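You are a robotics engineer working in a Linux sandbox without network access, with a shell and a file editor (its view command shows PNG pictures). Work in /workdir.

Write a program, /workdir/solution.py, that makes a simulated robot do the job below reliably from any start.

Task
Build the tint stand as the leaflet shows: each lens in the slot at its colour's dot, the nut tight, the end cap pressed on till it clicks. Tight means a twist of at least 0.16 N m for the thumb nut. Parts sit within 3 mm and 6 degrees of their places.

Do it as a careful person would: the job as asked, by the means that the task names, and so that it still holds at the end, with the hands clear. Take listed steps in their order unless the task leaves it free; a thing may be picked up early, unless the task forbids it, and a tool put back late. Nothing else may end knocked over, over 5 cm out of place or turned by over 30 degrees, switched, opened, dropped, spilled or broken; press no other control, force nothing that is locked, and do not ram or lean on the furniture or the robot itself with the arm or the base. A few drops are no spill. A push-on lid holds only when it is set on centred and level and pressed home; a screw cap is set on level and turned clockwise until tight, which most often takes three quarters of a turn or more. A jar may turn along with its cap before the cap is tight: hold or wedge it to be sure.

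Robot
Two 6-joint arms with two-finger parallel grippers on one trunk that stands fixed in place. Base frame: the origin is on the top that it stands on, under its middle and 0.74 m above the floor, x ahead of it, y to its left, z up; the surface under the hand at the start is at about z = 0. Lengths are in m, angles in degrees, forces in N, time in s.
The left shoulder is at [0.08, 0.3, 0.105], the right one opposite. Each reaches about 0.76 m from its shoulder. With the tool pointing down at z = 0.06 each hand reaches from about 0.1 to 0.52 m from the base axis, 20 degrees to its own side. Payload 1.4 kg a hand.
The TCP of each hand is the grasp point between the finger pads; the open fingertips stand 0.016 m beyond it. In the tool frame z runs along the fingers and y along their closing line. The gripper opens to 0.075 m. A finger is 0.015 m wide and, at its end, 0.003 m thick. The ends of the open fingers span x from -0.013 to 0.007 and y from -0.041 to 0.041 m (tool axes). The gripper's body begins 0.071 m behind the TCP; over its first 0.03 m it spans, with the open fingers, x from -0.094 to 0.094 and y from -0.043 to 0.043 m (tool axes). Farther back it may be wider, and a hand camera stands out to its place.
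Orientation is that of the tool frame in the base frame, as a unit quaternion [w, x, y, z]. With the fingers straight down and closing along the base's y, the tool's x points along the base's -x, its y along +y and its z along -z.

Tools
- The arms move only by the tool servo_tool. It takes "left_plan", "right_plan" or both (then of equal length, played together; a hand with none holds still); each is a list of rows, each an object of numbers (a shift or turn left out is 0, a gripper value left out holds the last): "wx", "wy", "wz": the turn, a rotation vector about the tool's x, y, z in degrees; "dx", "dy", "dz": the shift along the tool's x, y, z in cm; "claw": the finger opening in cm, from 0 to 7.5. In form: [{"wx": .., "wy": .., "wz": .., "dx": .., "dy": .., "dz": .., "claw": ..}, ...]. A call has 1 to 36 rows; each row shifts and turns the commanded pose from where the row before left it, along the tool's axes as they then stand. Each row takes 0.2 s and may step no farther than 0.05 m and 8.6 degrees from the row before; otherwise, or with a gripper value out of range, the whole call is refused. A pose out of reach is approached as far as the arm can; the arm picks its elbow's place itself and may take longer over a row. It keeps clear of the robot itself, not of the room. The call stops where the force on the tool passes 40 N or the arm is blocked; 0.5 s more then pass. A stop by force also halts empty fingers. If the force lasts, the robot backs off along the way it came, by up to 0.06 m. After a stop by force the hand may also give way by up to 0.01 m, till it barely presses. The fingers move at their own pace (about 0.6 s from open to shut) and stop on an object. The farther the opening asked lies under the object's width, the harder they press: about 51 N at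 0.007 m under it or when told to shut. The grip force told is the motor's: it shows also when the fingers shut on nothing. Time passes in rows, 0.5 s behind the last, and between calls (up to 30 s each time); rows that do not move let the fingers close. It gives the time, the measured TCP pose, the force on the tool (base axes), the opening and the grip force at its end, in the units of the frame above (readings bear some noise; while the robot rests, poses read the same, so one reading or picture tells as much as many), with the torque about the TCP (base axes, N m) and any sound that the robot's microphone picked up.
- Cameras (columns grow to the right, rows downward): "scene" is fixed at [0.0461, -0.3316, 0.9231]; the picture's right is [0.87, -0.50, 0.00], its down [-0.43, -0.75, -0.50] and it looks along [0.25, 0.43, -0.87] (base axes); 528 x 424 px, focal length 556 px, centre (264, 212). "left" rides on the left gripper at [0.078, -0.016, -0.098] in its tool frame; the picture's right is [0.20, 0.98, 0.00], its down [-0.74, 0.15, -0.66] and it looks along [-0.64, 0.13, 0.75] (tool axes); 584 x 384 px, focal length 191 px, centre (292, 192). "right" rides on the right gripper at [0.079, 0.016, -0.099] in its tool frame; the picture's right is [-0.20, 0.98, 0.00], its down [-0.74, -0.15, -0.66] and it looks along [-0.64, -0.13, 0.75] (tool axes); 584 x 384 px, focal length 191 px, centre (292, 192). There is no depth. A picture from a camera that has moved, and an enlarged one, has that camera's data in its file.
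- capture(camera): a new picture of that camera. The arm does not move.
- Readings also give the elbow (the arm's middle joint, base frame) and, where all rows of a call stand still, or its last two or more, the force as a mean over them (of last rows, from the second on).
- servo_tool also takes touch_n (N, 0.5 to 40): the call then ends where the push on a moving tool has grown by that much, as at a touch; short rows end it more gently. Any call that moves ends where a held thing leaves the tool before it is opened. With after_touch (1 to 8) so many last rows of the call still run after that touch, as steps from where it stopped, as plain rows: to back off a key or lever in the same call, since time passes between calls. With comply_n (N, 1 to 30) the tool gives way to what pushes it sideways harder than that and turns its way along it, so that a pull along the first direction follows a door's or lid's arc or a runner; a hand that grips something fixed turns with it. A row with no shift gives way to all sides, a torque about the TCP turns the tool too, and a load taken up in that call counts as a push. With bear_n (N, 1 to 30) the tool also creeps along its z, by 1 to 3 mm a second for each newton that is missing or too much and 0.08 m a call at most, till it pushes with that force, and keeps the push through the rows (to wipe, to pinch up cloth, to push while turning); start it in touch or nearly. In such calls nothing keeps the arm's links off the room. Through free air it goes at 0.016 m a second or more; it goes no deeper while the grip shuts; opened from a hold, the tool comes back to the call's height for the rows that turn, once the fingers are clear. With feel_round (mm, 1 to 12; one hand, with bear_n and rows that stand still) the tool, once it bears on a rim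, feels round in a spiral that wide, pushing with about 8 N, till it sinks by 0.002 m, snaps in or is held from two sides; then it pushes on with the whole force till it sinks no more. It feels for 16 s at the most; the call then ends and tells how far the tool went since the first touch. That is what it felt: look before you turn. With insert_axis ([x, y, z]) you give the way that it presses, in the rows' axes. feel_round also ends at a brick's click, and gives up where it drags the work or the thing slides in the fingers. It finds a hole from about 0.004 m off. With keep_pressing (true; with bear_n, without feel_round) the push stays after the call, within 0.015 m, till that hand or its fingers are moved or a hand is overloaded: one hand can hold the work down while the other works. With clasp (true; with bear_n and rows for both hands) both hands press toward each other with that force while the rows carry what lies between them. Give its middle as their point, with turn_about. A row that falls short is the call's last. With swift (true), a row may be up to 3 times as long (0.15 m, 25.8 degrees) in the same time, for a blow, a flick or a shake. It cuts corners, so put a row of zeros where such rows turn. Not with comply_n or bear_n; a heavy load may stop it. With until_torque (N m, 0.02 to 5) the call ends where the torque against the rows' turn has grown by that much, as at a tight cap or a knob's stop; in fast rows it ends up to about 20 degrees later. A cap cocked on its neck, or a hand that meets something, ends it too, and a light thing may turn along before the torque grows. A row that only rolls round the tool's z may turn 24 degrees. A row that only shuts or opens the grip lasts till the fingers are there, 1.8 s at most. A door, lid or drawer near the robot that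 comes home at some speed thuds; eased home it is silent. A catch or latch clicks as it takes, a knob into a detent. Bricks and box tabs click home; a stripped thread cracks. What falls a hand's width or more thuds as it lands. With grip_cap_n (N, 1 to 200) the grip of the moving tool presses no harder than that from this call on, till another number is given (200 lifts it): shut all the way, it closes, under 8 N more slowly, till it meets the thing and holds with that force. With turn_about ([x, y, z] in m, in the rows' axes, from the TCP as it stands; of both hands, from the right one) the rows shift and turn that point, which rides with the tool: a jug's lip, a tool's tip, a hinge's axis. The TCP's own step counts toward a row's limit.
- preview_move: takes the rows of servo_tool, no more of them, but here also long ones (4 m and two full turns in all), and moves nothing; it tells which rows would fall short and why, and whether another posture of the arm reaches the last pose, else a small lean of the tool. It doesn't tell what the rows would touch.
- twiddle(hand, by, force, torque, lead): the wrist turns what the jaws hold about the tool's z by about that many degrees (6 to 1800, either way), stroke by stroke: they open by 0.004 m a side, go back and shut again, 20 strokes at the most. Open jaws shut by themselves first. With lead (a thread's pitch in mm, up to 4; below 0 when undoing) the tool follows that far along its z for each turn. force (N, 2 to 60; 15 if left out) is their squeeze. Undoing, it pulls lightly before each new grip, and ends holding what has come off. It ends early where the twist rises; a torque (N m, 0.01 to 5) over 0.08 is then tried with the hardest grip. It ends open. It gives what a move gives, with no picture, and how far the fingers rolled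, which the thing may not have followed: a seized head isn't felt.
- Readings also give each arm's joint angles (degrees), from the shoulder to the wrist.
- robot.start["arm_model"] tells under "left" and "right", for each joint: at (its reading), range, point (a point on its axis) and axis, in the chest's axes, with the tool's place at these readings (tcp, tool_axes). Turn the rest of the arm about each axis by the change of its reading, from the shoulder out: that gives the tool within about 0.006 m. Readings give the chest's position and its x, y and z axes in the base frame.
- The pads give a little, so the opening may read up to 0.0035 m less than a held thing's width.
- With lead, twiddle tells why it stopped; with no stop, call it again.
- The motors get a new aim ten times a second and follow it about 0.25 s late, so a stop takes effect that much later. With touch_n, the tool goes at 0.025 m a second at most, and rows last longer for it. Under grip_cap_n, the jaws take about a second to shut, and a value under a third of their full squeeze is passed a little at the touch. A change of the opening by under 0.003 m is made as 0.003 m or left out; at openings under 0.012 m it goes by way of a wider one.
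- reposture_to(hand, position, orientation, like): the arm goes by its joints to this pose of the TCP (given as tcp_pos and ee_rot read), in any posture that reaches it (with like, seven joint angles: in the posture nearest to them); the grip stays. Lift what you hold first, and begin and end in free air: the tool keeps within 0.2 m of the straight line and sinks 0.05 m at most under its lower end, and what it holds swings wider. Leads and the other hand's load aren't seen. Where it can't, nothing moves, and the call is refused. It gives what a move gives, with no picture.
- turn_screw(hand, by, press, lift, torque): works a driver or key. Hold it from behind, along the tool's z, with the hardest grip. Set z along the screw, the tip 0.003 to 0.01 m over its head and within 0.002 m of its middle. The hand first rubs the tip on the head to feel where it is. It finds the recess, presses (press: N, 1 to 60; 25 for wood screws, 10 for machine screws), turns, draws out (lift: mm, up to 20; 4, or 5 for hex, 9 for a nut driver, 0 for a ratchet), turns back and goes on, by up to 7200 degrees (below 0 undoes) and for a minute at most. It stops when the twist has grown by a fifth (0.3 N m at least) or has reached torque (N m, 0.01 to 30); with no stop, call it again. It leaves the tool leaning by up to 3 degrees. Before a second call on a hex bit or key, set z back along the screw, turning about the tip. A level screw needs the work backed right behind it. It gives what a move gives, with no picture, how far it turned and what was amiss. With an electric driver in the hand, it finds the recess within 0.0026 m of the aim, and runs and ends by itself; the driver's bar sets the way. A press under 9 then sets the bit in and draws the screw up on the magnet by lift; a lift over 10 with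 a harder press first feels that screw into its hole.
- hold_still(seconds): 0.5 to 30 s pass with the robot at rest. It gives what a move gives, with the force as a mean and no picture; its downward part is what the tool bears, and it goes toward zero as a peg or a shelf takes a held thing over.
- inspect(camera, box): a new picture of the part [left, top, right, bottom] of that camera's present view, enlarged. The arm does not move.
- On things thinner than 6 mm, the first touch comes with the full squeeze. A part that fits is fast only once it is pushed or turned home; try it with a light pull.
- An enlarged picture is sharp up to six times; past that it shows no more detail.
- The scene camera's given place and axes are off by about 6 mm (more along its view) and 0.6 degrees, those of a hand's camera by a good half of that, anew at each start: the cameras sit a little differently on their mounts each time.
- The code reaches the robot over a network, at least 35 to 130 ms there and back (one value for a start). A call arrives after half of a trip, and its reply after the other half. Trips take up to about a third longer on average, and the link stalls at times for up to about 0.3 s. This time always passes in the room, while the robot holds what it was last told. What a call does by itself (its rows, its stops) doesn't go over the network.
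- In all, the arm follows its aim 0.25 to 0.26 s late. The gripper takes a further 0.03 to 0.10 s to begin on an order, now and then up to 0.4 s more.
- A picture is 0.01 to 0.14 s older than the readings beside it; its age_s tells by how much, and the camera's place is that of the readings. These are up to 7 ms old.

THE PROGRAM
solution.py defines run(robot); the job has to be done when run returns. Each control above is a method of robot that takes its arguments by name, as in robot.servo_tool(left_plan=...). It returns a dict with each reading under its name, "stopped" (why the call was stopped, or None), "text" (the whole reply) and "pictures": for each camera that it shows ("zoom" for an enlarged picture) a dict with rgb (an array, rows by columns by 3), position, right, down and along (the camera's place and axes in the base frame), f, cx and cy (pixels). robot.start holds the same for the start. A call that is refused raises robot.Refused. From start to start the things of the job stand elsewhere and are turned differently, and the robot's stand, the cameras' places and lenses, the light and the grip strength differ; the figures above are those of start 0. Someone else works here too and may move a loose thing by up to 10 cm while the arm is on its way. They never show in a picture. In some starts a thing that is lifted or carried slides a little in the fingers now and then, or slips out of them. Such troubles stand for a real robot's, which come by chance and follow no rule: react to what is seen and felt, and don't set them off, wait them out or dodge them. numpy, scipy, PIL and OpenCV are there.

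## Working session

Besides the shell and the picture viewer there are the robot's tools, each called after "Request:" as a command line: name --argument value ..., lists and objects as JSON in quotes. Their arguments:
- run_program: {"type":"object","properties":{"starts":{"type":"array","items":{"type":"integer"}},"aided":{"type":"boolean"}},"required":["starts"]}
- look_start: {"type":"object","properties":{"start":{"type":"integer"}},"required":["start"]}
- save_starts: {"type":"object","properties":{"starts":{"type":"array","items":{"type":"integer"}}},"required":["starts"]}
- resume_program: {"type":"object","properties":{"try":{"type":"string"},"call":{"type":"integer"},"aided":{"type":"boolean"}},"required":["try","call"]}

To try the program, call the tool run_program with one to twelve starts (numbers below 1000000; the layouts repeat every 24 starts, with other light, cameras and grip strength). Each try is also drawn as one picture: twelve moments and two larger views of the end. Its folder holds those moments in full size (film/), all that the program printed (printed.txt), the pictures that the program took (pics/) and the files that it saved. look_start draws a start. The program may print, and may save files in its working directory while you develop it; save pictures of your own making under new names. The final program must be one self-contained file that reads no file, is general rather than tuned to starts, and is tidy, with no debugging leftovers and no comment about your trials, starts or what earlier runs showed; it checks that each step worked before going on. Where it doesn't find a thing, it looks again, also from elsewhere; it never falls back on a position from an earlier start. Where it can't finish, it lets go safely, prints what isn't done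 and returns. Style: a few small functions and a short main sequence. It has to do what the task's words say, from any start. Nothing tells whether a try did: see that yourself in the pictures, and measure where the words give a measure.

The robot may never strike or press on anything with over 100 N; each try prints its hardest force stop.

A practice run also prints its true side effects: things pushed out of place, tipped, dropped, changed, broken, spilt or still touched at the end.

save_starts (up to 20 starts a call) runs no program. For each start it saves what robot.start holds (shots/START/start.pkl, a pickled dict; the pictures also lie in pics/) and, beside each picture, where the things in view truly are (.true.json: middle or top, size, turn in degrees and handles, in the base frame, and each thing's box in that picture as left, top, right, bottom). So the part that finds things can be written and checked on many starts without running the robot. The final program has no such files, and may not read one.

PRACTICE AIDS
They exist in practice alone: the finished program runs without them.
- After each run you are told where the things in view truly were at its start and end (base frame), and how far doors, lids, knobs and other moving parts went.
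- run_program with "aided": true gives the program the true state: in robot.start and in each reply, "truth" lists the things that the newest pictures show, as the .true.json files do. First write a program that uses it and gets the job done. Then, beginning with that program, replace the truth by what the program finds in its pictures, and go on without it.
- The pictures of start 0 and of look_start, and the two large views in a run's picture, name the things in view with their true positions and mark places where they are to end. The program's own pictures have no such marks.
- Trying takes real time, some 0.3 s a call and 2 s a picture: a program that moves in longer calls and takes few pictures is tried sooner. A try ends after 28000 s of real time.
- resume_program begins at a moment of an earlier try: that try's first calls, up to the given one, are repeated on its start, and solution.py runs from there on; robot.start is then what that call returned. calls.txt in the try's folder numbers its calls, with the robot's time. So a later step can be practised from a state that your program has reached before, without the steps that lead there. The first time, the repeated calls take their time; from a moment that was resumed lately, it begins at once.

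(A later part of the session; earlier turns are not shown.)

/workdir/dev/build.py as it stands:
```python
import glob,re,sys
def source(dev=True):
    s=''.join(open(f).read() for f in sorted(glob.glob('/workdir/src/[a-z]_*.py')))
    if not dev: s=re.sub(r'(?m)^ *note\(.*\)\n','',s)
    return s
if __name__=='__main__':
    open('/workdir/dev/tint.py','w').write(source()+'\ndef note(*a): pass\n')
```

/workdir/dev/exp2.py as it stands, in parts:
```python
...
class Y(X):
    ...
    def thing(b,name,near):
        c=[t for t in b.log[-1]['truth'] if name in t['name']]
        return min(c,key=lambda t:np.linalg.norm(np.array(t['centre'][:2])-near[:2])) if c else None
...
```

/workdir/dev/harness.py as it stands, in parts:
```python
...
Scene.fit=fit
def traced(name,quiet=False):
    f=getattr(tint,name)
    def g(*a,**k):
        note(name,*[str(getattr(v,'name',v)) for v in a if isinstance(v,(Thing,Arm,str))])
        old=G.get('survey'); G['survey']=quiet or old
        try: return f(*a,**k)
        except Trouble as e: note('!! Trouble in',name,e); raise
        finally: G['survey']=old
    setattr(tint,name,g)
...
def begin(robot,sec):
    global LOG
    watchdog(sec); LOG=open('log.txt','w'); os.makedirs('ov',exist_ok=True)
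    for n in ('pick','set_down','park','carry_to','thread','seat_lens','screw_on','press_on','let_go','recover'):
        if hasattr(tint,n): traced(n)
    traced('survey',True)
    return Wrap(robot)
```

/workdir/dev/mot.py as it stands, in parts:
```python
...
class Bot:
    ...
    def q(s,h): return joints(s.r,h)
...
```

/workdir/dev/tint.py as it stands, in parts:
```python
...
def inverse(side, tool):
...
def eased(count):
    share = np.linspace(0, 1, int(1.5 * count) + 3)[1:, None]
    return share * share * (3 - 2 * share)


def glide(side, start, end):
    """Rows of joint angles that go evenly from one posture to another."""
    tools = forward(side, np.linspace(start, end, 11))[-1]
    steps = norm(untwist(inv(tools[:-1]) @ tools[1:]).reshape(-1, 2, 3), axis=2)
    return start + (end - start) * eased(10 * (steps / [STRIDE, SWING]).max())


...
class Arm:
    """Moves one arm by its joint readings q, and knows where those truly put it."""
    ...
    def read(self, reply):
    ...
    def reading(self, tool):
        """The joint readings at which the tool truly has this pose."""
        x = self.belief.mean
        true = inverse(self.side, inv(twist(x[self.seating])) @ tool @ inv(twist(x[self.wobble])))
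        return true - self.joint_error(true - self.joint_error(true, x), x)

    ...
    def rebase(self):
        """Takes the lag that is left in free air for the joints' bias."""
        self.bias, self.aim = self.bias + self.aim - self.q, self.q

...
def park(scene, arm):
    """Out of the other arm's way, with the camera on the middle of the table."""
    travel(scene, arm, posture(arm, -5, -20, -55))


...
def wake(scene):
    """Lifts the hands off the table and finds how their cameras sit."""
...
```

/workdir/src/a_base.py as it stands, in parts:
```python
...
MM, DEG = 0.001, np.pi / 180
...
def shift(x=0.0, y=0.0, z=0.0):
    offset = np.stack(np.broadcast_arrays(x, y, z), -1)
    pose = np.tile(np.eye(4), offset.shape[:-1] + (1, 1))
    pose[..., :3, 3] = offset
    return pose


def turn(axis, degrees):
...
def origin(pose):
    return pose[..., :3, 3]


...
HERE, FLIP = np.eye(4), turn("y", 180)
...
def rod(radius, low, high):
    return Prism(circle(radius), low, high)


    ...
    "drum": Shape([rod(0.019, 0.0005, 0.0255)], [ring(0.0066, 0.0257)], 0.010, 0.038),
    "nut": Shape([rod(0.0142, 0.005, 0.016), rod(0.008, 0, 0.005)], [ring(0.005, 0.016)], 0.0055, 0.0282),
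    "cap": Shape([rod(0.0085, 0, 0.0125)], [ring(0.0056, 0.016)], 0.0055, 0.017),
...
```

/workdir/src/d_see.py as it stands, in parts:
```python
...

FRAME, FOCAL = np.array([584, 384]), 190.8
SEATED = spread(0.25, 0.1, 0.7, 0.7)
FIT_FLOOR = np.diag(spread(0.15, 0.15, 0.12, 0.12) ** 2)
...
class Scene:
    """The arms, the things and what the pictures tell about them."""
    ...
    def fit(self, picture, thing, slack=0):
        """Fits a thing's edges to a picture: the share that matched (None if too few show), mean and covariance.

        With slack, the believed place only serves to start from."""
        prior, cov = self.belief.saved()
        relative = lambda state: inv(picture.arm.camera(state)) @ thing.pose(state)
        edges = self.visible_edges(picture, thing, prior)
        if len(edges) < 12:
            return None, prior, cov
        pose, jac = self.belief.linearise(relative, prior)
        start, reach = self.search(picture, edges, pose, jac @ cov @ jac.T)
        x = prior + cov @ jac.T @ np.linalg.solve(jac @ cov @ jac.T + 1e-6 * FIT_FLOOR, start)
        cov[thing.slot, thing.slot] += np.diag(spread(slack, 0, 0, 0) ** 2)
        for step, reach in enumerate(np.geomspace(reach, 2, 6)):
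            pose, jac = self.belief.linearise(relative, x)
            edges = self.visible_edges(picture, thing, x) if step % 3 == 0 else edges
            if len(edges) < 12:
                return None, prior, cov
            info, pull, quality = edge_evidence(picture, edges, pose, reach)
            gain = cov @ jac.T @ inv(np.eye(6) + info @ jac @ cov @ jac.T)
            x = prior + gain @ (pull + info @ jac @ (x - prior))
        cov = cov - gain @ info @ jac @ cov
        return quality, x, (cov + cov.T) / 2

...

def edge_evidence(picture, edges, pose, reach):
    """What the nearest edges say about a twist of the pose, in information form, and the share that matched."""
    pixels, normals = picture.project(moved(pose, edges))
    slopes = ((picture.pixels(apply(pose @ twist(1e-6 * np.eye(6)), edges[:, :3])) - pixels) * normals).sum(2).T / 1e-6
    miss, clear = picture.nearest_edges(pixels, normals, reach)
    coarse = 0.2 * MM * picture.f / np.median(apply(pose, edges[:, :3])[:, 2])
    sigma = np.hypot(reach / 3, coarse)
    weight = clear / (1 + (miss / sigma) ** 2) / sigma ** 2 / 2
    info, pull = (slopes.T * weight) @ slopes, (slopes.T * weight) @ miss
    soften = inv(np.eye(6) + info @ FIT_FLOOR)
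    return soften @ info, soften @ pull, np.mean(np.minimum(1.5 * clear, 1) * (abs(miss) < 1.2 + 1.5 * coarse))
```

View /workdir/pics/m2.png

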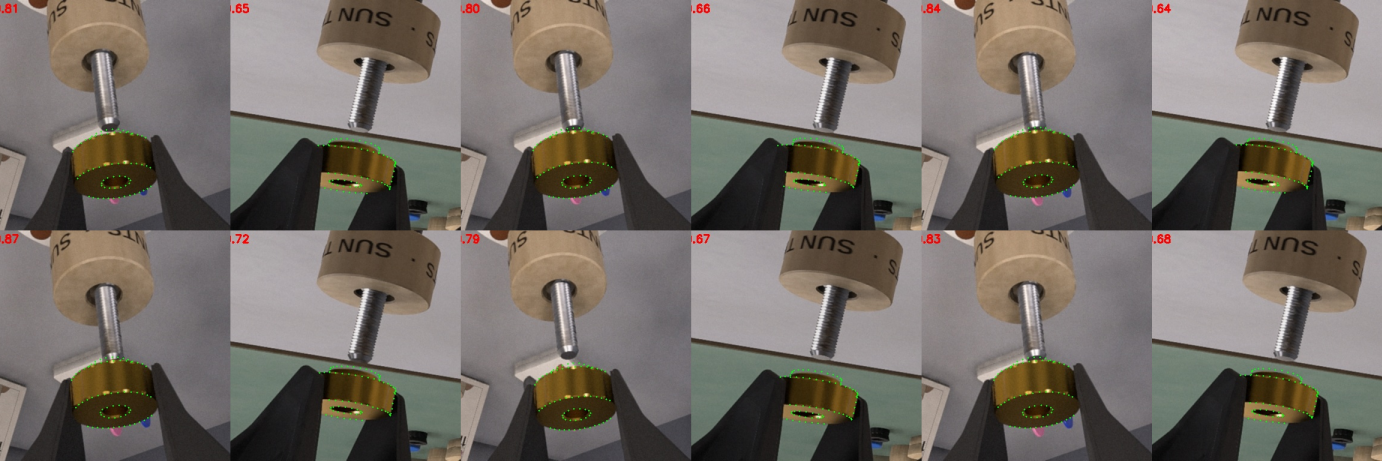

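```bash
cd /workdir && python - <<'E'
s=open('src/a_base.py').read()
s=s.replace("rod(0.0142, 0.005, 0.016), rod(0.008, 0, 0.005)","rod(0.0145, 0.0045, 0.016), rod(0.008, 0, 0.0045)")
open('src/a_base.py','w').write(s)
s=open('src/d_see.py').read()
s=s.replace("edge_evidence(picture, edges, pose, reach)\n            gain","edge_evidence(picture, edges, pose, reach, thing.shape.radius)\n            gain")
s=s.replace("def edge_evidence(picture, edges, pose, reach):","def edge_evidence(picture, edges, pose, reach, size):")
s=s.replace("    soften = inv(np.eye(6) + info @ FIT_FLOOR)\n","""    depth = np.r_[origin(inv(pose)) * SIZE_ERROR / size, 0, 0, 0]
    soften = inv(np.eye(6) + info @ (FIT_FLOOR + np.outer(depth, depth)))
""").replace("FRAME, FOCAL = np.array([584, 384]), 190.8","FRAME, FOCAL, SIZE_ERROR = np.array([584, 384]), 190.8, 0.2 * MM")
open('src/d_see.py','w').write(s)
s=open('dev/harness.py').read()
s=s.replace("def traced(","""_play=Arm.play
def play(arm,path,*a,**k):
    a0=arm.aim
    try: return _play(arm,path,*a,**k)
    finally:
        with open('plays.jsonl','a') as f: f.write(json.dumps(dict(n=G['n'],side=arm.side,a0=a0.tolist(),aim=arm.aim.tolist(),cmd=inverse(arm.side,arm.sent).tolist(),q=arm.q.tolist(),h=arm.heading.tolist(),tag=G.get('tag'),F=arm.reply[arm.name+'_wrist_force']))+'\\n')
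Arm.play=play
def traced(""")
open('dev/harness.py','w').write(s)
E
cat > solution.py <<'E'
import sys; sys.path.insert(0,'/workdir/dev')
from harness import *
def run(robot):
    robot=begin(robot,900)
    scene=Scene(robot); tint.wake(scene)
    rg=np.random.default_rng(1)
    for arm in scene.arms:
        for az in (-60,0,70):
            T=shift(.25,.03*arm.side,.235)@turn('z',-55*arm.side+az*.5)@turn('y',-28)@FLIP
            G['tag']='t'; arm.play(glide(arm.side,arm.aim,arm.reading(T))); arm.rebase()
            q0=arm.aim.copy(); G['tag']='j'
            for k in range(10):
                d=rg.choice([-1,1],6)*rg.choice([.1,.2,.4,1.5],6)
                arm.play(arm.aim+d*eased(2)); arm.rebase()
        tint.park(scene,arm)
E
python dev/build.py
```

```text
(no output)
```

```bash
cd /workdir && ls && wc -l src/*.py && cat src/a_base.py src/b_arm.py
```

```text
dev
mont.py
pics
runs
shots
solution.py
src
start0
  235 src/a_base.py
  158 src/b_arm.py
  141 src/c_move.py
  195 src/d_see.py
  207 src/e_find.py
   91 src/f_plan.py
  172 src/g_handle.py
  145 src/h_build.py
 1344 total
"""Builds the tint stand as its leaflet shows.

The hand cameras find the parts by fitting their edges. One Kalman filter holds the poses of
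all things together with the errors of both arms, so every picture also calibrates the arms.
"""
import cv2
import numpy as np
from numpy.linalg import inv, norm
from scipy.optimize import linear_sum_assignment
from scipy.spatial import ConvexHull
from scipy.spatial.transform import Rotation

MM, DEG = 0.001, np.pi / 180


class Trouble(Exception):
    """A step did not work out."""


# ---------------------------------------------------------------- poses (4 x 4, also stacked)

def shift(x=0.0, y=0.0, z=0.0):
    offset = np.stack(np.broadcast_arrays(x, y, z), -1)
    pose = np.tile(np.eye(4), offset.shape[:-1] + (1, 1))
    pose[..., :3, 3] = offset
    return pose


def turn(axis, degrees):
    i, j = {"x": (1, 2), "y": (2, 0), "z": (0, 1)}[axis]
    angle = np.radians(degrees)
    pose = np.tile(np.eye(4), angle.shape + (1, 1))
    pose[..., i, i] = pose[..., j, j] = np.cos(angle)
    pose[..., j, i], pose[..., i, j] = np.sin(angle), -np.sin(angle)
    return pose


def twist(v):
    """The pose of a shift and a rotation vector."""
    v = np.array(v, float)
    pose = shift(v[..., 0], v[..., 1], v[..., 2])
    turns = Rotation.from_rotvec(v[..., 3:].reshape(-1, 3)).as_matrix()
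    pose[..., :3, :3] = turns.reshape(v.shape[:-1] + (3, 3))
    return pose


def untwist(pose):
    turns = Rotation.from_matrix(pose[..., :3, :3].reshape(-1, 3, 3)).as_rotvec()
    return np.concatenate([origin(pose), turns.reshape(pose.shape[:-2] + (3,))], -1)


def origin(pose):
    return pose[..., :3, 3]


def rotate(pose, vectors):
    return vectors @ pose[..., :3, :3].swapaxes(-1, -2)


def apply(pose, points):
    return rotate(pose, points) + origin(pose)[..., None, :]


def bearing(pose):
    return np.arctan2(pose[..., 1, 0], pose[..., 0, 0]) / DEG


def unit(v):
    return v / (norm(v, axis=-1, keepdims=True) + 1e-12)


def spread(across, up, tilt, yaw):
    """Standard deviations of a pose, from millimetres and degrees."""
    return np.array([across * MM, across * MM, up * MM, tilt * DEG, tilt * DEG, yaw * DEG])


HERE, FLIP = np.eye(4), turn("y", 180)


# ---------------------------------------------------------------- shapes

def circle(radius, x=0.0, y=0.0):
    angle = np.arange(48) * 7.5 * DEG
    return np.c_[x + radius * np.cos(angle), y + radius * np.sin(angle)]


def oblong(x0, x1, y0, y1):
    return np.array([(x0, y0), (x1, y0), (x1, y1), (x0, y1)])


def flatted(radius, flat):
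    """A D section, its flat toward x."""
    angle = np.linspace(1, -1, 33) * (np.pi - np.arccos(flat / radius))
    return radius * np.c_[-np.cos(angle), np.sin(angle)]


def level(section, z):
    return np.c_[section, np.full(len(section), z)]


def trace(corners, closed=True):
    """Edge points along a polyline, as rows of place and direction."""
    corners = np.array(corners, float)
    corners = np.r_[corners, corners[:1]] if closed else corners
    steps = np.diff(corners, axis=0)
    ends = np.r_[0, np.cumsum(norm(steps, axis=1))]
    count = int(np.clip(ends[-1] / (2 * MM), 2, 56))
    along = (np.arange(count) + 0.5) * ends[-1] / count
    i = np.searchsorted(ends, along) - 1
    return np.c_[corners[i] + unit(steps[i]) * (along - ends[i])[:, None], unit(steps[i])]


def moved(pose, edges):
    return np.concatenate([apply(pose, edges[:, :3]), rotate(pose, edges[:, 3:])], -1)


class Solid:
    """The convex hull of some corners."""

    def __init__(self, corners):
        self.corners = np.array(corners)
        self.planes = np.unique(ConvexHull(self.corners).equations.round(7), axis=0)
        self.middle = self.corners.mean(0, keepdims=True)
        self.radius = norm(self.corners - self.middle, axis=1).max()

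    def heights(self, points):
        return points @ self.planes[:, :3].T + self.planes[:, 3]

    def gap(self, other, poses):
        """A lower bound of the distance to another solid at these poses in this one's frame."""
        theirs = self.heights(apply(poses, other.corners)).min(-2).max(-1)
        mine = other.heights(apply(inv(poses), self.corners)).min(-2).max(-1)
        return np.maximum(theirs, mine)

    def hides(self, points, eye, grown):
        start, end = self.heights(points) - grown, self.heights(eye) - grown
        cross = start / (start - end + 1e-12)
        enter = np.where(start > end, cross, 0).max(1)
        leave = np.where(start > end, 1, cross).min(1)
        return (np.maximum(enter, 0) < leave) & (end.max() > 0)


class Prism(Solid):
    """A section drawn out along the z of a pose."""

    def __init__(self, section, low, high, pose=HERE):
        self.section, self.ends, self.pose = section, (low, high), pose
        coarse = section[::3] if len(section) == 48 else section
        super().__init__(apply(pose, np.r_[level(coarse, low), level(coarse, high)]))
        self.rims = [moved(pose, trace(level(section, z))) for z in self.ends]

    def sides(self, eye):
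        """The two edges that bound its outline as seen from the eye."""
        eye = apply(inv(self.pose), eye)[0, :2] @ [1, 1j]
        angle = np.angle((self.section @ [1, 1j] - eye) / -eye)
        return [moved(self.pose, trace([[*self.section[i], z] for z in self.ends], False))
                for i in (angle.argmin(), angle.argmax())]


def block(x0, x1, y0, y1, z0, z1):
    return Prism(oblong(x0, x1, y0, y1), z0, z1)


def rod(radius, low, high):
    return Prism(circle(radius), low, high)


def ring(radius, z, x=0.0):
    return trace(level(circle(radius, x), z))


class Shape:
    """Solids and the edges drawn on them; round parts also say where and how wide to grip."""

    def __init__(self, solids, marks=(), grip=0.0, width=0.0, mass=0.0):
        self.solids, self.marks = solids, list(marks)
        self.grip, self.width, self.mass = grip, width, mass
        self.corners = np.vstack([solid.corners for solid in solids])
        self.radius = norm(self.corners[:, :2], axis=1).max()
        self.height = max(points[:, 2].max() for points in [self.corners, *marks])

    def edges(self, eye):
        prisms = [solid for solid in self.solids if isinstance(solid, Prism)]
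        return np.vstack(self.marks + [e for p in prisms for e in p.rims + p.sides(eye)])


PLATE, SLOT_DEPTH, SHOULDER, STUD_TOP, LENS_MIDDLE = 0.014, 0.008, 0.168, 0.199, 0.0295
DOTS = {"large tier": ["red", "orange", "yellow", "green", "teal", "blue", "purple", "pink"],
        "small tier": ["grey", "brown", "grey", "brown"]}
SLOT_RADIUS, DOT_BEYOND = {"large tier": 0.06005, "small tier": 0.03105}, 0.00955
RACK_PLACES = [shift(x, y, PLATE - SLOT_DEPTH) for y in (-0.024, 0.024) for x in (-0.058, 0, 0.058)]


def spokes(kind):
    return turn("z", np.linspace(0, 360, len(DOTS[kind]), endpoint=False))


def tier_shape(kind, radius, mass):
    slot = SLOT_RADIUS[kind]
    marks = np.r_[ring(0.00535, PLATE, slot + DOT_BEYOND),
                  trace(level(oblong(slot - 0.0023, slot + 0.0023, -0.0093, 0.0093), PLATE))]
    hole = trace(level(flatted(0.0063, 0.00355), 0.0299))
    return Shape([rod(radius, 0, PLATE), rod(0.0138, PLATE, 0.0299)],
                 [hole, *moved(spokes(kind), marks)], 0.019, 0.0276, mass)


def stand_shape(flat=None):
    """The shaft counts as round until its flat has been found."""
    shaft = flatted(0.006, flat) if flat else circle(0.006)
    corners = [trace([[*shaft[i], PLATE], [*shaft[i], SHOULDER]], False) for i in (0, -1) if flat]
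    return Shape([rod(0.060, 0, 0.0117), Prism(shaft, PLATE, SHOULDER), rod(0.0038, SHOULDER + 2 * MM, 0.1973)],
                 [ring(0.0583, PLATE), ring(0.003, STUD_TOP), *corners], 0.13, 0.0108, 1.3)


def leaflet_shape():
    face = [(0, 0.211, 0.003), (0, -0.211, 0.003), (0.124, -0.211, 0.268), (0.124, 0.211, 0.268)]
    return Shape([Solid(face + [(0.2, 0.211, 0), (0.2, -0.211, 0)])],
                 [trace([face[i - 1], face[i]], False)[::2] for i in range(4)])


SHAPES = {
    "stand": stand_shape(),
    "keyed stand": stand_shape(0.0032),
    "large tier": tier_shape("large tier", 0.078, 0.2),
    "small tier": tier_shape("small tier", 0.048, 0.08),
    "collar": Shape([rod(0.020, 0.0005, 0.0135)], [ring(0.0066, 0.0137)], 0.005, 0.040),
    "spacer": Shape([rod(0.011, 0.0003, 0.0277)], [ring(0.0066, 0.0278)], 0.012, 0.022),
    "drum": Shape([rod(0.019, 0.0005, 0.0255)], [ring(0.0066, 0.0257)], 0.010, 0.038),
    "nut": Shape([rod(0.0145, 0.0045, 0.016), rod(0.008, 0, 0.0045)], [ring(0.005, 0.016)], 0.0055, 0.0282),
    "cap": Shape([rod(0.0085, 0, 0.0125)], [ring(0.0056, 0.016)], 0.0055, 0.017),
    "lens": Shape([Prism(circle(0.021), -0.002, 0.002, shift(z=LENS_MIDDLE) @ turn("x", 90)),
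                   block(-0.009, 0.009, -0.002, 0.002, 0, 0.0105)], [], 0.029, 0.004),
    "rack": Shape([block(-0.083, 0.083, -0.0385, 0.0385, 0, PLATE)]),
    "leaflet": leaflet_shape(),
}


# ---------------------------------------------------------------- the arms' build

SIDES = {"left": 1, "right": -1}
LOWEST, HIGHEST = np.array([-148, -88, 20, -88, -88, -118]), np.array([148, 118, 175, 88, 88, 118])
WRIST_TO_TOOL = FLIP @ shift(0.044, 0, 0.1662)
MOUNTS = {1: twist([0.0788, -0.016, -0.0995, -0.5995, -0.4883, 1.3038]),
          -1: twist([0.0788, 0.016, -0.0995, -0.5152, -0.6327, 1.6902])}
FINGER_PROFILE = [(0.0145, -0.004, 0.003), (-0.0135, -0.027, 0.008), (-0.038, -0.052, 0.018), (-0.056, -0.094, 0.024)]
LINKS = [block(-0.04, 0.04, -0.05, 0.05, 0.05, 0.3), block(-0.04, 0.28, -0.045, 0.045, -0.02, 0.1),
         block(-0.04, 0.04, -0.04, 0.04, -0.11, 0.04)]
HAND = [block(-0.096, 0.012, -0.044, 0.044, -0.085, -0.071), block(-0.093, -0.012, -0.032, 0.032, -0.2, -0.085),
        block(-0.012, 0.066, -0.025, 0.025, -0.135, -0.108)]
CAMERA_BODY = block(-0.014, 0.014, -0.014, 0.014, -0.03, 0.002)
TABLE, MAST = block(-0.1, 0.9, -0.9, 0.9, -0.05, 0), rod(0.06, 0, 0.8)
FOOT = [block(-0.04, 0.04, -0.105, 0.105, -0.105, -0.09), rod(0.055, -0.105, 0.05)]


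def finger_solids(sign):
    cuts = [level(oblong(back, 0.0065, 0, sign * thick), z) for z, back, thick in FINGER_PROFILE]
    carriage = block(-0.094, 0.008, -sign * 0.038, sign * 0.024, -0.071, -0.06)
    return [Solid(np.r_[a, b]) for a, b in zip(cuts, cuts[1:])] + [carriage]


FINGERS = {sign: finger_solids(sign) for sign in (1, -1)}


def fingers_shape(width):
    """The outline of the open fingertips as their own hand's camera sees it."""
    marks = []
    for sign in (1, -1):
        outer = [(0.0065, sign * (width / 2 + thick), z) for z, _, thick in FINGER_PROFILE[:3]]
        inner = [(back, sign * width / 2, z) for z, back, _ in FINGER_PROFILE[:2]]
        marks += [trace(outer, False), trace([(0.0065, sign * width / 2, 0.0145)] + inner, False)]
    return Shape([Solid(np.vstack(marks)[:, :3] - [0.01, 0, 0.002])], marks)


def arm_base(side):
    return shift(0.06, 0.3 * side, 0.105)


def forward(side, q):
    """The frames of upper arm, forearm, wrist and tool at these joint angles."""
    q = np.moveaxis(q, -1, 0)
    upper = arm_base(side) @ turn("z", q[0]) @ shift(0.02) @ turn("y", q[1])
    fore = upper @ shift(z=0.264) @ turn("y", q[2] - 90)
    wrist = fore @ shift(0.245, 0, 0.06) @ turn("y", q[3] - 90)
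    return upper, fore, wrist, wrist @ shift(z=-0.074) @ turn("x", q[4]) @ turn("z", q[5]) @ WRIST_TO_TOOL


def inverse(side, tool):
    wrist = inv(arm_base(side)) @ tool @ inv(WRIST_TO_TOOL)
    x, y, z = np.moveaxis(origin(wrist), -1, 0)
    pan = np.arctan2(y, x)
    m = turn("z", -pan / DEG) @ wrist
    pitch = np.arctan2(m[..., 0, 2], m[..., 2, 2])
    out, up = np.hypot(x, y) - 0.02 + 0.074 * np.sin(pitch), z + 0.074 * np.cos(pitch)
    a, b = 0.264, np.hypot(0.245, 0.06)
    bend = np.arccos(np.clip((out ** 2 + up ** 2 - a * a - b * b) / (2 * a * b), -1, 1))
    shoulder = np.arctan2(out, up) - np.arctan2(b * np.sin(bend), a + b * np.cos(bend))
    elbow = bend + np.arctan2(0.06, 0.245)
    return np.stack([pan, shoulder, elbow, pitch + np.pi - shoulder - elbow, np.arcsin(np.clip(-m[..., 1, 2], -1, 1)),
                     np.arctan2(m[..., 1, 0], m[..., 1, 1])], -1) / DEG


def leeway(q):
    """Degrees left to the nearest joint limit."""
    return np.minimum(q - LOWEST, HIGHEST - q).min(-1)


def weight_torques(side, q, load):
    """What the links and a load put on the three pitch joints, in N m."""
    upper, fore, wrist, tool = forward(side, q)
    pivots = [origin(frame) for frame in (upper, fore, wrist)]
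    masses = [(1.4, (pivots[0] + pivots[1]) / 2, 0), (1.0, (pivots[1] + pivots[2]) / 2, 1), (0.45, pivots[2], 2),
              (0.4, origin(wrist @ shift(z=-0.074)), 2), (0.7, origin(tool @ shift(-0.04, 0, -0.085)), 2), (load, origin(tool), 2)]
    torques = np.zeros(np.shape(q))
    for j, pivot in enumerate(pivots):
        moment = sum(np.cross(place - pivot, [0, 0, -9.81 * mass]) for mass, place, link in masses if link >= j)
        torques[..., j + 1] = (moment * upper[..., :3, 1]).sum(-1)
    return torques


# ---------------------------------------------------------------- what is believed

class Belief:
    """A Gaussian over the arms' errors and the things' poses."""

    def __init__(self):
        self.mean, self.cov = np.zeros(0), np.zeros((0, 0))

    def grow(self, sigma, mean=0.0):
        start = len(self.mean)
        self.mean = np.r_[self.mean, np.broadcast_to(mean, len(sigma))]
        self.cov = np.pad(self.cov, (0, len(sigma)))
        self.loosen(slice(start, None), sigma)
        return slice(start, len(self.mean))

    def saved(self):
        return self.mean.copy(), self.cov.copy()

    def loosen(self, slot, sigma, keep=1.0):
        self.mean[slot] *= keep
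        self.cov[slot] *= keep
        self.cov[:, slot] *= keep
        self.cov[slot, slot] += np.diag(np.square(sigma))

    @staticmethod
    def linearise(pose_of, x):
        """A pose that depends on the state, and the derivative of its twist."""
        pose = pose_of(x)
        return pose, untwist(inv(pose) @ pose_of(x + 1e-6 * np.eye(len(x)))).T / 1e-6

    def put(self, thing, parent, place, sigma):
        """Sets a thing at a place in its parent's frame; the place may depend on the state."""
        change = np.eye(len(self.mean))
        if callable(place):
            place, change[thing.slot] = self.linearise(place, self.mean)
        else:
            change[thing.slot] = 0
        self.cov = change @ self.cov @ change.T
        self.mean[thing.slot] = 0
        self.loosen(thing.slot, sigma)
        thing.parent, thing.place = parent, place

    def hand_over(self, thing, parent, sigma):
        """Leaves a thing where it is, but it moves with another parent from now on."""
        self.put(thing, parent, lambda x: inv(parent.pose(x)) @ thing.pose(x), sigma)


class Thing:
    """A part; place is None while it has not been found."""

    def __init__(self, belief, kind):
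        self.belief, self.kind, self.shape = belief, kind, SHAPES.get(kind)
        self.slot = belief.grow(np.zeros(6))
        self.parent = self.place = self.colour = None
        self.tint = np.zeros(3)

    def pose(self, x=None):
        x = self.belief.mean if x is None else x
        own = self.place @ twist(x[..., self.slot])
        return own if self.parent is None else self.parent.pose(x) @ own

    def known(self):
        return self.place is not None and (not isinstance(self.parent, Thing) or self.parent.known())

    def root(self):
        """The arm that carries it, or the thing on the table that it belongs to."""
        return self.parent.root() if isinstance(self.parent, Thing) else self.parent or self

    def solids(self, x=None):
        pose = self.pose(x)
        return [(solid, pose) for solid in self.shape.solids]

    def __str__(self):
        return f"{self.colour} {self.kind}" if self.colour else self.kind
```

```bash
cd /workdir && cat src/c_move.py src/d_see.py
```

```text
# ---------------------------------------------------------------- one arm

STICTION = np.array([0.05, 0.12, 0.15, 0.3, 0.3, 0.35])
WOBBLE = spread(0.9, 0.9, 0.22, 0.22)
ROW_KEYS, ROW_UNITS = ("dx", "dy", "dz", "wx", "wy", "wz"), np.repeat([100, 1 / DEG], 3)
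STRIDE, SWING = 0.04, 7 * DEG


def eased(count):
    share = np.linspace(0, 1, int(1.5 * count) + 3)[1:, None]
    return share * share * (3 - 2 * share)


def glide(side, start, end):
    """Rows of joint angles that go evenly from one posture to another."""
    tools = forward(side, np.linspace(start, end, 11))[-1]
    steps = norm(untwist(inv(tools[:-1]) @ tools[1:]).reshape(-1, 2, 3), axis=2)
    return start + (end - start) * eased(10 * (steps / [STRIDE, SWING]).max())


def straight(start, end, stride):
    """Rows of poses that go straight from one pose to another."""
    step = untwist(inv(start) @ end)
    return start @ twist(step * eased(max(norm(step[:3]) / stride, norm(step[3:]) / SWING)))


class Arm:
    """Moves one arm by its joint readings q, and knows where those truly put it."""

    def __init__(self, robot, belief, name):
        self.robot, self.belief, self.name, self.side = robot, belief, name, SIDES[name]
        self.offsets = belief.grow([1.4, 1.4, 1.9, 1.9, 1.5, 1.5])
        self.sag = belief.grow([0, 0.03, 0.1, 0.2, 0, 0], [0, 0.03, 0.38, 0.72, 0, 0])
        self.seating = belief.grow(spread(4.5, 0.7, 0.02, 0))
        self.mount = belief.grow(spread(3.5, 3.5, 0.35, 0.35))
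        self.wobble = belief.grow(WOBBLE)
        self.held, self.q = None, None
        self.read(robot.start)
        self.restart()

    def restart(self):
        """The commanded pose is the measured one now."""
        self.sent, self.aim = forward(self.side, self.q)[-1], self.q
        self.bias, self.heading = np.zeros(6), np.zeros(6)

    def read(self, reply):
        w, x, y, z = reply[self.name + "_ee_rot"]
        tool = twist([*reply[self.name + "_tcp_pos"], *Rotation.from_quat([x, y, z, w]).as_rotvec()])
        q = inverse(self.side, tool)
        if self.q is not None:
            keep = np.exp(-norm(q - self.q) / 50)
            self.belief.loosen(self.wobble, WOBBLE * np.sqrt(1 - keep ** 2), keep)
        self.q, self.width, self.reply = q, reply[self.name + "_grip_width"], reply

    def joint_error(self, q, x):
        load = 0.35 * self.held.shape.mass if self.held else 0
        return x[..., self.offsets] + x[..., self.sag] * weight_torques(self.side, q, load)

    def frames(self, q, x=None):
        x = self.belief.mean if x is None else x
        seating = twist(x[..., self.seating])
        *links, tool = [seating @ frame for frame in forward(self.side, q + self.joint_error(q, x))]
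        return *links, tool @ twist(x[..., self.wobble])

    def pose(self, x=None):
        return self.frames(self.q, x)[-1]

    def camera(self, x=None):
        x = self.belief.mean if x is None else x
        return self.pose(x) @ MOUNTS[self.side] @ twist(x[..., self.mount])

    def calibrated(self):
        """Whether the tool's tilt is known to a degree."""
        jac = self.belief.linearise(self.pose, self.belief.mean)[1][3:]
        return np.linalg.eigvalsh(jac @ self.belief.cov @ jac.T)[1] < DEG ** 2

    def reading(self, tool):
        """The joint readings at which the tool truly has this pose."""
        x = self.belief.mean
        true = inverse(self.side, inv(twist(x[self.seating])) @ tool @ inv(twist(x[self.wobble])))
        return true - self.joint_error(true - self.joint_error(true, x), x)

    def solids(self, q, width, x=None):
        *links, tool = self.frames(q, x)
        fingers = [(solid, tool @ shift(y=sign * width / 2)) for sign in FINGERS for solid in FINGERS[sign]]
        return [*zip(LINKS, links), *fingers, *[(solid, tool) for solid in HAND], (CAMERA_BODY, tool @ MOUNTS[self.side])]

    def picture(self, box=None):
        if box is None:
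            return Picture(self, self.robot.capture(camera=self.name)["pictures"][self.name])
        return Picture(self, self.robot.inspect(camera=self.name, box=[float(v) for v in box])["pictures"]["zoom"])

    def row(self, q):
        """The servo row that brings the readings to q, making up for the joints' friction."""
        self.heading = np.clip(self.heading + (q - self.aim) / 0.1, -1, 1)
        command = forward(self.side, q + self.bias + STICTION * self.heading)[-1]
        step = untwist(inv(self.sent) @ command) * ROW_UNITS
        self.sent, self.aim = command, q
        return dict(zip(ROW_KEYS, step.tolist()))

    def play(self, path, rest=3, **options):
        """Runs through rows of joint readings; tells whether one of the options ended that early."""
        path = np.vstack([path] + [path[-1]] * rest)
        for first in range(0, len(path), 36):
            rows = [self.row(q) for q in path[first:first + 36]]
            self.read(self.robot.servo_tool(**{self.name + "_plan": rows}, **options))
            stopped = self.reply["stopped"]
            if stopped or "out of reach" in self.reply["text"]:
                note("stop", self.reply["text"])
                self.restart()
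                if not options or not stopped or "limit" in stopped:
                    raise Trouble(f"the {self.name} arm was stopped: {stopped or 'out of reach'}")
                return True
        return False

    def rebase(self):
        """Takes the lag that is left in free air for the joints' bias."""
        self.bias, self.aim = self.bias + self.aim - self.q, self.q

    def push(self, *tools, stride=0.006):
        """Goes straight through these true poses, whatever it touches; gives how far short it ends."""
        tools = [self.frames(self.aim)[-1], *tools]
        self.play(self.reading(np.vstack([straight(a, b, stride) for a, b in zip(tools, tools[1:])])))
        return origin(tools[-1]) - origin(self.pose())

    def reach(self, tool, stride=0.02, within=1 * MM):
        """Goes straight to a true pose in free air."""
        for _ in range(4):
            short = self.push(tool, stride=stride)
            self.rebase()
            if norm(short) < within:
                break

    def grip(self, width, force=200):
        self.read(self.robot.servo_tool(**{self.name + "_plan": [{"claw": 100 * width}]}, grip_cap_n=force))

    def tool_for(self, pose):
        """The tool's pose that brings the held thing to this pose."""
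        return pose @ inv(self.held.pose()) @ self.pose()


# ---------------------------------------------------------------- pictures

FRAME, FOCAL, SIZE_ERROR = np.array([584, 384]), 190.8, 0.2 * MM
SEATED = spread(0.25, 0.1, 0.7, 0.7)
FIT_FLOOR = np.diag(spread(0.15, 0.15, 0.12, 0.12) ** 2)


def sample(image, pixels):
    flat = pixels.reshape(-1, 2).astype(np.float32)
    padded = np.pad(flat, ((0, 1024 - len(flat) % 1024), (0, 0))).reshape(-1, 1024, 2)
    values = cv2.remap(image, padded, None, cv2.INTER_LINEAR, borderMode=cv2.BORDER_REPLICATE)
    return values.reshape(-1, image.shape[2])[:len(flat)].reshape(pixels.shape[:-1] + (-1,))


def zoom_box(points, margin):
    """The part of a hand camera's view that holds these points (camera frame), or None."""
    points = points[points[:, 2] > 0.02]
    pixels = points[:, :2] / points[:, 2:] * FOCAL + FRAME / 2
    if not ((pixels > 0) & (pixels < FRAME)).all(1).any():
        return None
    room = margin * FOCAL / points[:, 2:]
    low, high = np.maximum((pixels - room).min(0), 0), np.minimum((pixels + room).max(0), FRAME)
    half = FRAME / 2 * np.clip(((high - low) / FRAME).max(), 1 / 6, 0.99)
    middle = np.clip((low + high) / 2, half + 0.1, FRAME - half - 0.1)
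    return np.r_[middle - half, middle + half]


class Picture:
    """A hand camera's picture; it is valid until that arm moves."""

    def __init__(self, arm, data):
        self.arm, self.f, self.centre = arm, data["f"], np.array([data["cx"], data["cy"]]) - 0.5
        self.rgb, self.size = data["rgb"], np.array(data["rgb"].shape[1::-1])
        self.smooth = cv2.GaussianBlur(self.rgb.astype(np.float32), (0, 0), 0.9)
        self.tones = np.log(self.smooth + 12)
        dy, dx = np.gradient(self.smooth, axis=(0, 1))
        power = (dx * dx + dy * dy).sum(2)
        noise = max(9 * np.median(power), 3)
        self.grain = np.dstack([(dx * dx - dy * dy).sum(2), 2 * (dx * dy).sum(2)]) / (power + noise)[..., None]

    def pixels(self, points):
        return points[..., :2] / np.maximum(points[..., 2:], 0.01) * self.f + self.centre

    def rays(self, pixels):
        return np.c_[(pixels - self.centre) / self.f, np.ones(len(pixels))]

    def inside(self, pixels):
        return ((pixels > 3) & (pixels < self.size - 4)).all(-1)

    def project(self, edges):
        """Pixels and normals of edge points given in the camera's frame."""
        pixels = self.pixels(edges[..., :3])
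        along = unit(self.pixels(edges[..., :3] + 1e-5 * edges[..., 3:]) - pixels)
        return pixels, along[..., ::-1] * [1, -1]

    def support(self, edges, blur):
        """How well each edge point agrees with the picture's edges, from -1 to 1."""
        pixels, n = self.project(edges)
        grain = sample(cv2.GaussianBlur(self.grain, (0, 0), blur), pixels) * max(1, 0.55 * blur)
        agreement = grain[..., 0] * (n[..., 0] ** 2 - n[..., 1] ** 2) + grain[..., 1] * 2 * n[..., 0] * n[..., 1]
        return np.tanh(1.5 * agreement) * self.inside(pixels)

    def nearest_edges(self, pixels, normals, reach):
        """The distance along each normal to the likeliest edge, and how clear that edge is."""
        steps = np.arange(-int(2 * reach) - 3, int(2 * reach) + 4) / 2
        line = pixels[:, None] + steps[:, None] * normals[:, None]
        profile = sum(sample(self.smooth, line + k * normals[:, None, ::-1] * [1, -1]) for k in (-1.5, 0, 1.5)) / 3
        slope, steps = norm(profile[:, 2:] - profile[:, :-2], axis=2), steps[2:-2]
        before, peak, after = slope[:, :-2], slope[:, 1:-1], slope[:, 2:]
        grain = sample(self.grain, line[:, 2:-2])
        nx, ny = normals.T[..., None]
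        clear = np.maximum(grain[..., 0] * (nx * nx - ny * ny) + grain[..., 1] * 2 * nx * ny, 0)
        clear *= (peak >= before) & (peak > after)
        best = (np.arange(len(pixels)), (clear * peak ** 0.25 * np.exp(-(steps / reach) ** 2)).argmax(1))
        nudge = 0.25 * (before - after)[best] / np.minimum((before - 2 * peak + after)[best], -1e-6)
        return steps[best[1]] + np.clip(nudge, -0.3, 0.3), clear[best]

    def tone(self, points):
        """The median log colour at these points of the world."""
        return np.median(sample(self.tones, self.pixels(apply(inv(self.arm.camera()), points))), axis=-2)


class Scene:
    """The arms, the things and what the pictures tell about them."""

    def __init__(self, robot):
        self.belief, self.random = Belief(), np.random.default_rng(0)
        self.arms = [Arm(robot, self.belief, name) for name in SIDES]
        kinds = ["large tier", "small tier", "rack", "rack", "stand", "leaflet", "collar", "spacer", "spacer", "drum", "nut", "cap"]
        self.things = [Thing(self.belief, kind) for kind in kinds + ["lens"] * 12]
        self.stand = self.all("stand")[0]
        for k, lens in enumerate(self.all("lens")):
            self.belief.put(lens, self.all("rack")[k // 6], RACK_PLACES[k % 6], SEATED)

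    def all(self, *kinds):
        return [thing for thing in self.things if thing.kind in kinds]

    def found(self):
        return [thing for thing in self.things if thing.known()]

    def children(self, parent):
        return [thing for thing in self.things if thing.parent is parent]

    def other(self, arm):
        return self.arms[arm is self.arms[0]]

    def fixtures(self):
        return [(MAST, HERE)] + [(solid, arm_base(side)) for side in SIDES.values() for solid in FOOT]

    def in_sight(self, picture, points, x, own=None):
        """Which points of the world the picture shows."""
        camera = picture.arm.camera(x)
        seen = picture.inside(picture.pixels(apply(inv(camera), points)))
        covers = [(s, pose, -0.3 * MM if thing is own else 0.6 * MM) for thing in self.found() for s, pose in thing.solids(x)]
        if own is None or own.kind != "fingers":
            covers += [(s, pose, 1.2 * MM) for arm in self.arms for s, pose in arm.solids(arm.q, arm.width, x)]
        for solid, pose, grown in covers + [(s, pose, 0) for s, pose in self.fixtures()]:
            local = apply(inv(pose), np.r_[points[seen], origin(camera)[None]])
            seen[seen] = ~solid.hides(local[:-1], local[-1:], grown)
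        return seen

    def visible_edges(self, picture, thing, x):
        pose = thing.pose(x)
        edges = thing.shape.edges(origin(inv(pose) @ picture.arm.camera(x))[None])
        edges = [edges[self.in_sight(picture, apply(pose, edges[:, :3]), x, thing)]]
        for lens in self.children(thing) if thing.kind == "rack" else []:
            edges.append(moved(inv(pose) @ lens.pose(x), self.visible_edges(picture, lens, x)[::3]))
        return np.vstack(edges)

    def search(self, picture, edges, pose, cov):
        """Tries poses drawn from the belief; gives the best one's twist and how fine the search got."""
        edges = edges[::len(edges) // 70 + 1]
        values, vectors = np.linalg.eigh(cov)
        root = vectors * np.sqrt(np.maximum(values, 0))
        pixels = picture.pixels(apply(pose @ twist(np.r_[np.zeros((1, 6)), root.T]), edges[:, :3]))
        scatter = np.sqrt(np.square(pixels[1:] - pixels[0]).sum((0, 2)).mean())
        blur = min(scatter / 7, norm(pixels[0].std(0)) / 5)
        best, scale = np.zeros((1, 6)), 1.4
        while scatter * scale > 3:
            draws = np.r_[best, np.repeat(best, 1600 // len(best), 0) + scale * self.random.normal(size=(1600, 6))]
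            score = picture.support(moved(pose @ twist(draws @ root.T), edges), max(blur, 1)).mean(1)
            best = draws[np.argsort(0.003 * np.square(draws).sum(1) - score)[:16]]
            scale, blur = scale * 0.55, blur * 0.7
        return root @ best[0], np.clip(scatter / 3, 3, 8)

    def fit(self, picture, thing, slack=0):
        """Fits a thing's edges to a picture: the share that matched (None if too few show), mean and covariance.

        With slack, the believed place only serves to start from."""
        prior, cov = self.belief.saved()
        relative = lambda state: inv(picture.arm.camera(state)) @ thing.pose(state)
        edges = self.visible_edges(picture, thing, prior)
        if len(edges) < 12:
            return None, prior, cov
        pose, jac = self.belief.linearise(relative, prior)
        start, reach = self.search(picture, edges, pose, jac @ cov @ jac.T)
        x = prior + cov @ jac.T @ np.linalg.solve(jac @ cov @ jac.T + 1e-6 * FIT_FLOOR, start)
        cov[thing.slot, thing.slot] += np.diag(spread(slack, 0, 0, 0) ** 2)
        for step, reach in enumerate(np.geomspace(reach, 2, 6)):
            pose, jac = self.belief.linearise(relative, x)
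            edges = self.visible_edges(picture, thing, x) if step % 3 == 0 else edges
            if len(edges) < 12:
                return None, prior, cov
            info, pull, quality = edge_evidence(picture, edges, pose, reach, thing.shape.radius)
            gain = cov @ jac.T @ inv(np.eye(6) + info @ jac @ cov @ jac.T)
            x = prior + gain @ (pull + info @ jac @ (x - prior))
        cov = cov - gain @ info @ jac @ cov
        return quality, x, (cov + cov.T) / 2

    def observe(self, picture, thing, needed=0.45, slack=0):
        """Takes a fit over if it is good; None if the thing hardly shows."""
        quality, mean, cov = self.fit(picture, thing, slack)
        if quality is not None and quality > needed:
            self.belief.mean, self.belief.cov = mean, cov
        return quality if quality is None else quality > needed

    def zoom(self, arm, points, margin=0.012):
        box = zoom_box(apply(inv(arm.camera()), points), margin)
        return None if box is None else arm.picture(box)


def edge_evidence(picture, edges, pose, reach, size):
    """What the nearest edges say about a twist of the pose, in information form, and the share that matched."""
    pixels, normals = picture.project(moved(pose, edges))
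    slopes = ((picture.pixels(apply(pose @ twist(1e-6 * np.eye(6)), edges[:, :3])) - pixels) * normals).sum(2).T / 1e-6
    miss, clear = picture.nearest_edges(pixels, normals, reach)
    coarse = 0.2 * MM * picture.f / np.median(apply(pose, edges[:, :3])[:, 2])
    sigma = np.hypot(reach / 3, coarse)
    weight = clear / (1 + (miss / sigma) ** 2) / sigma ** 2 / 2
    info, pull = (slopes.T * weight) @ slopes, (slopes.T * weight) @ miss
    depth = np.r_[origin(inv(pose)) * SIZE_ERROR / size, 0, 0, 0]
    soften = inv(np.eye(6) + info @ (FIT_FLOOR + np.outer(depth, depth)))
    return soften @ info, soften @ pull, np.mean(np.minimum(1.5 * clear, 1) * (abs(miss) < 1.2 + 1.5 * coarse))
```

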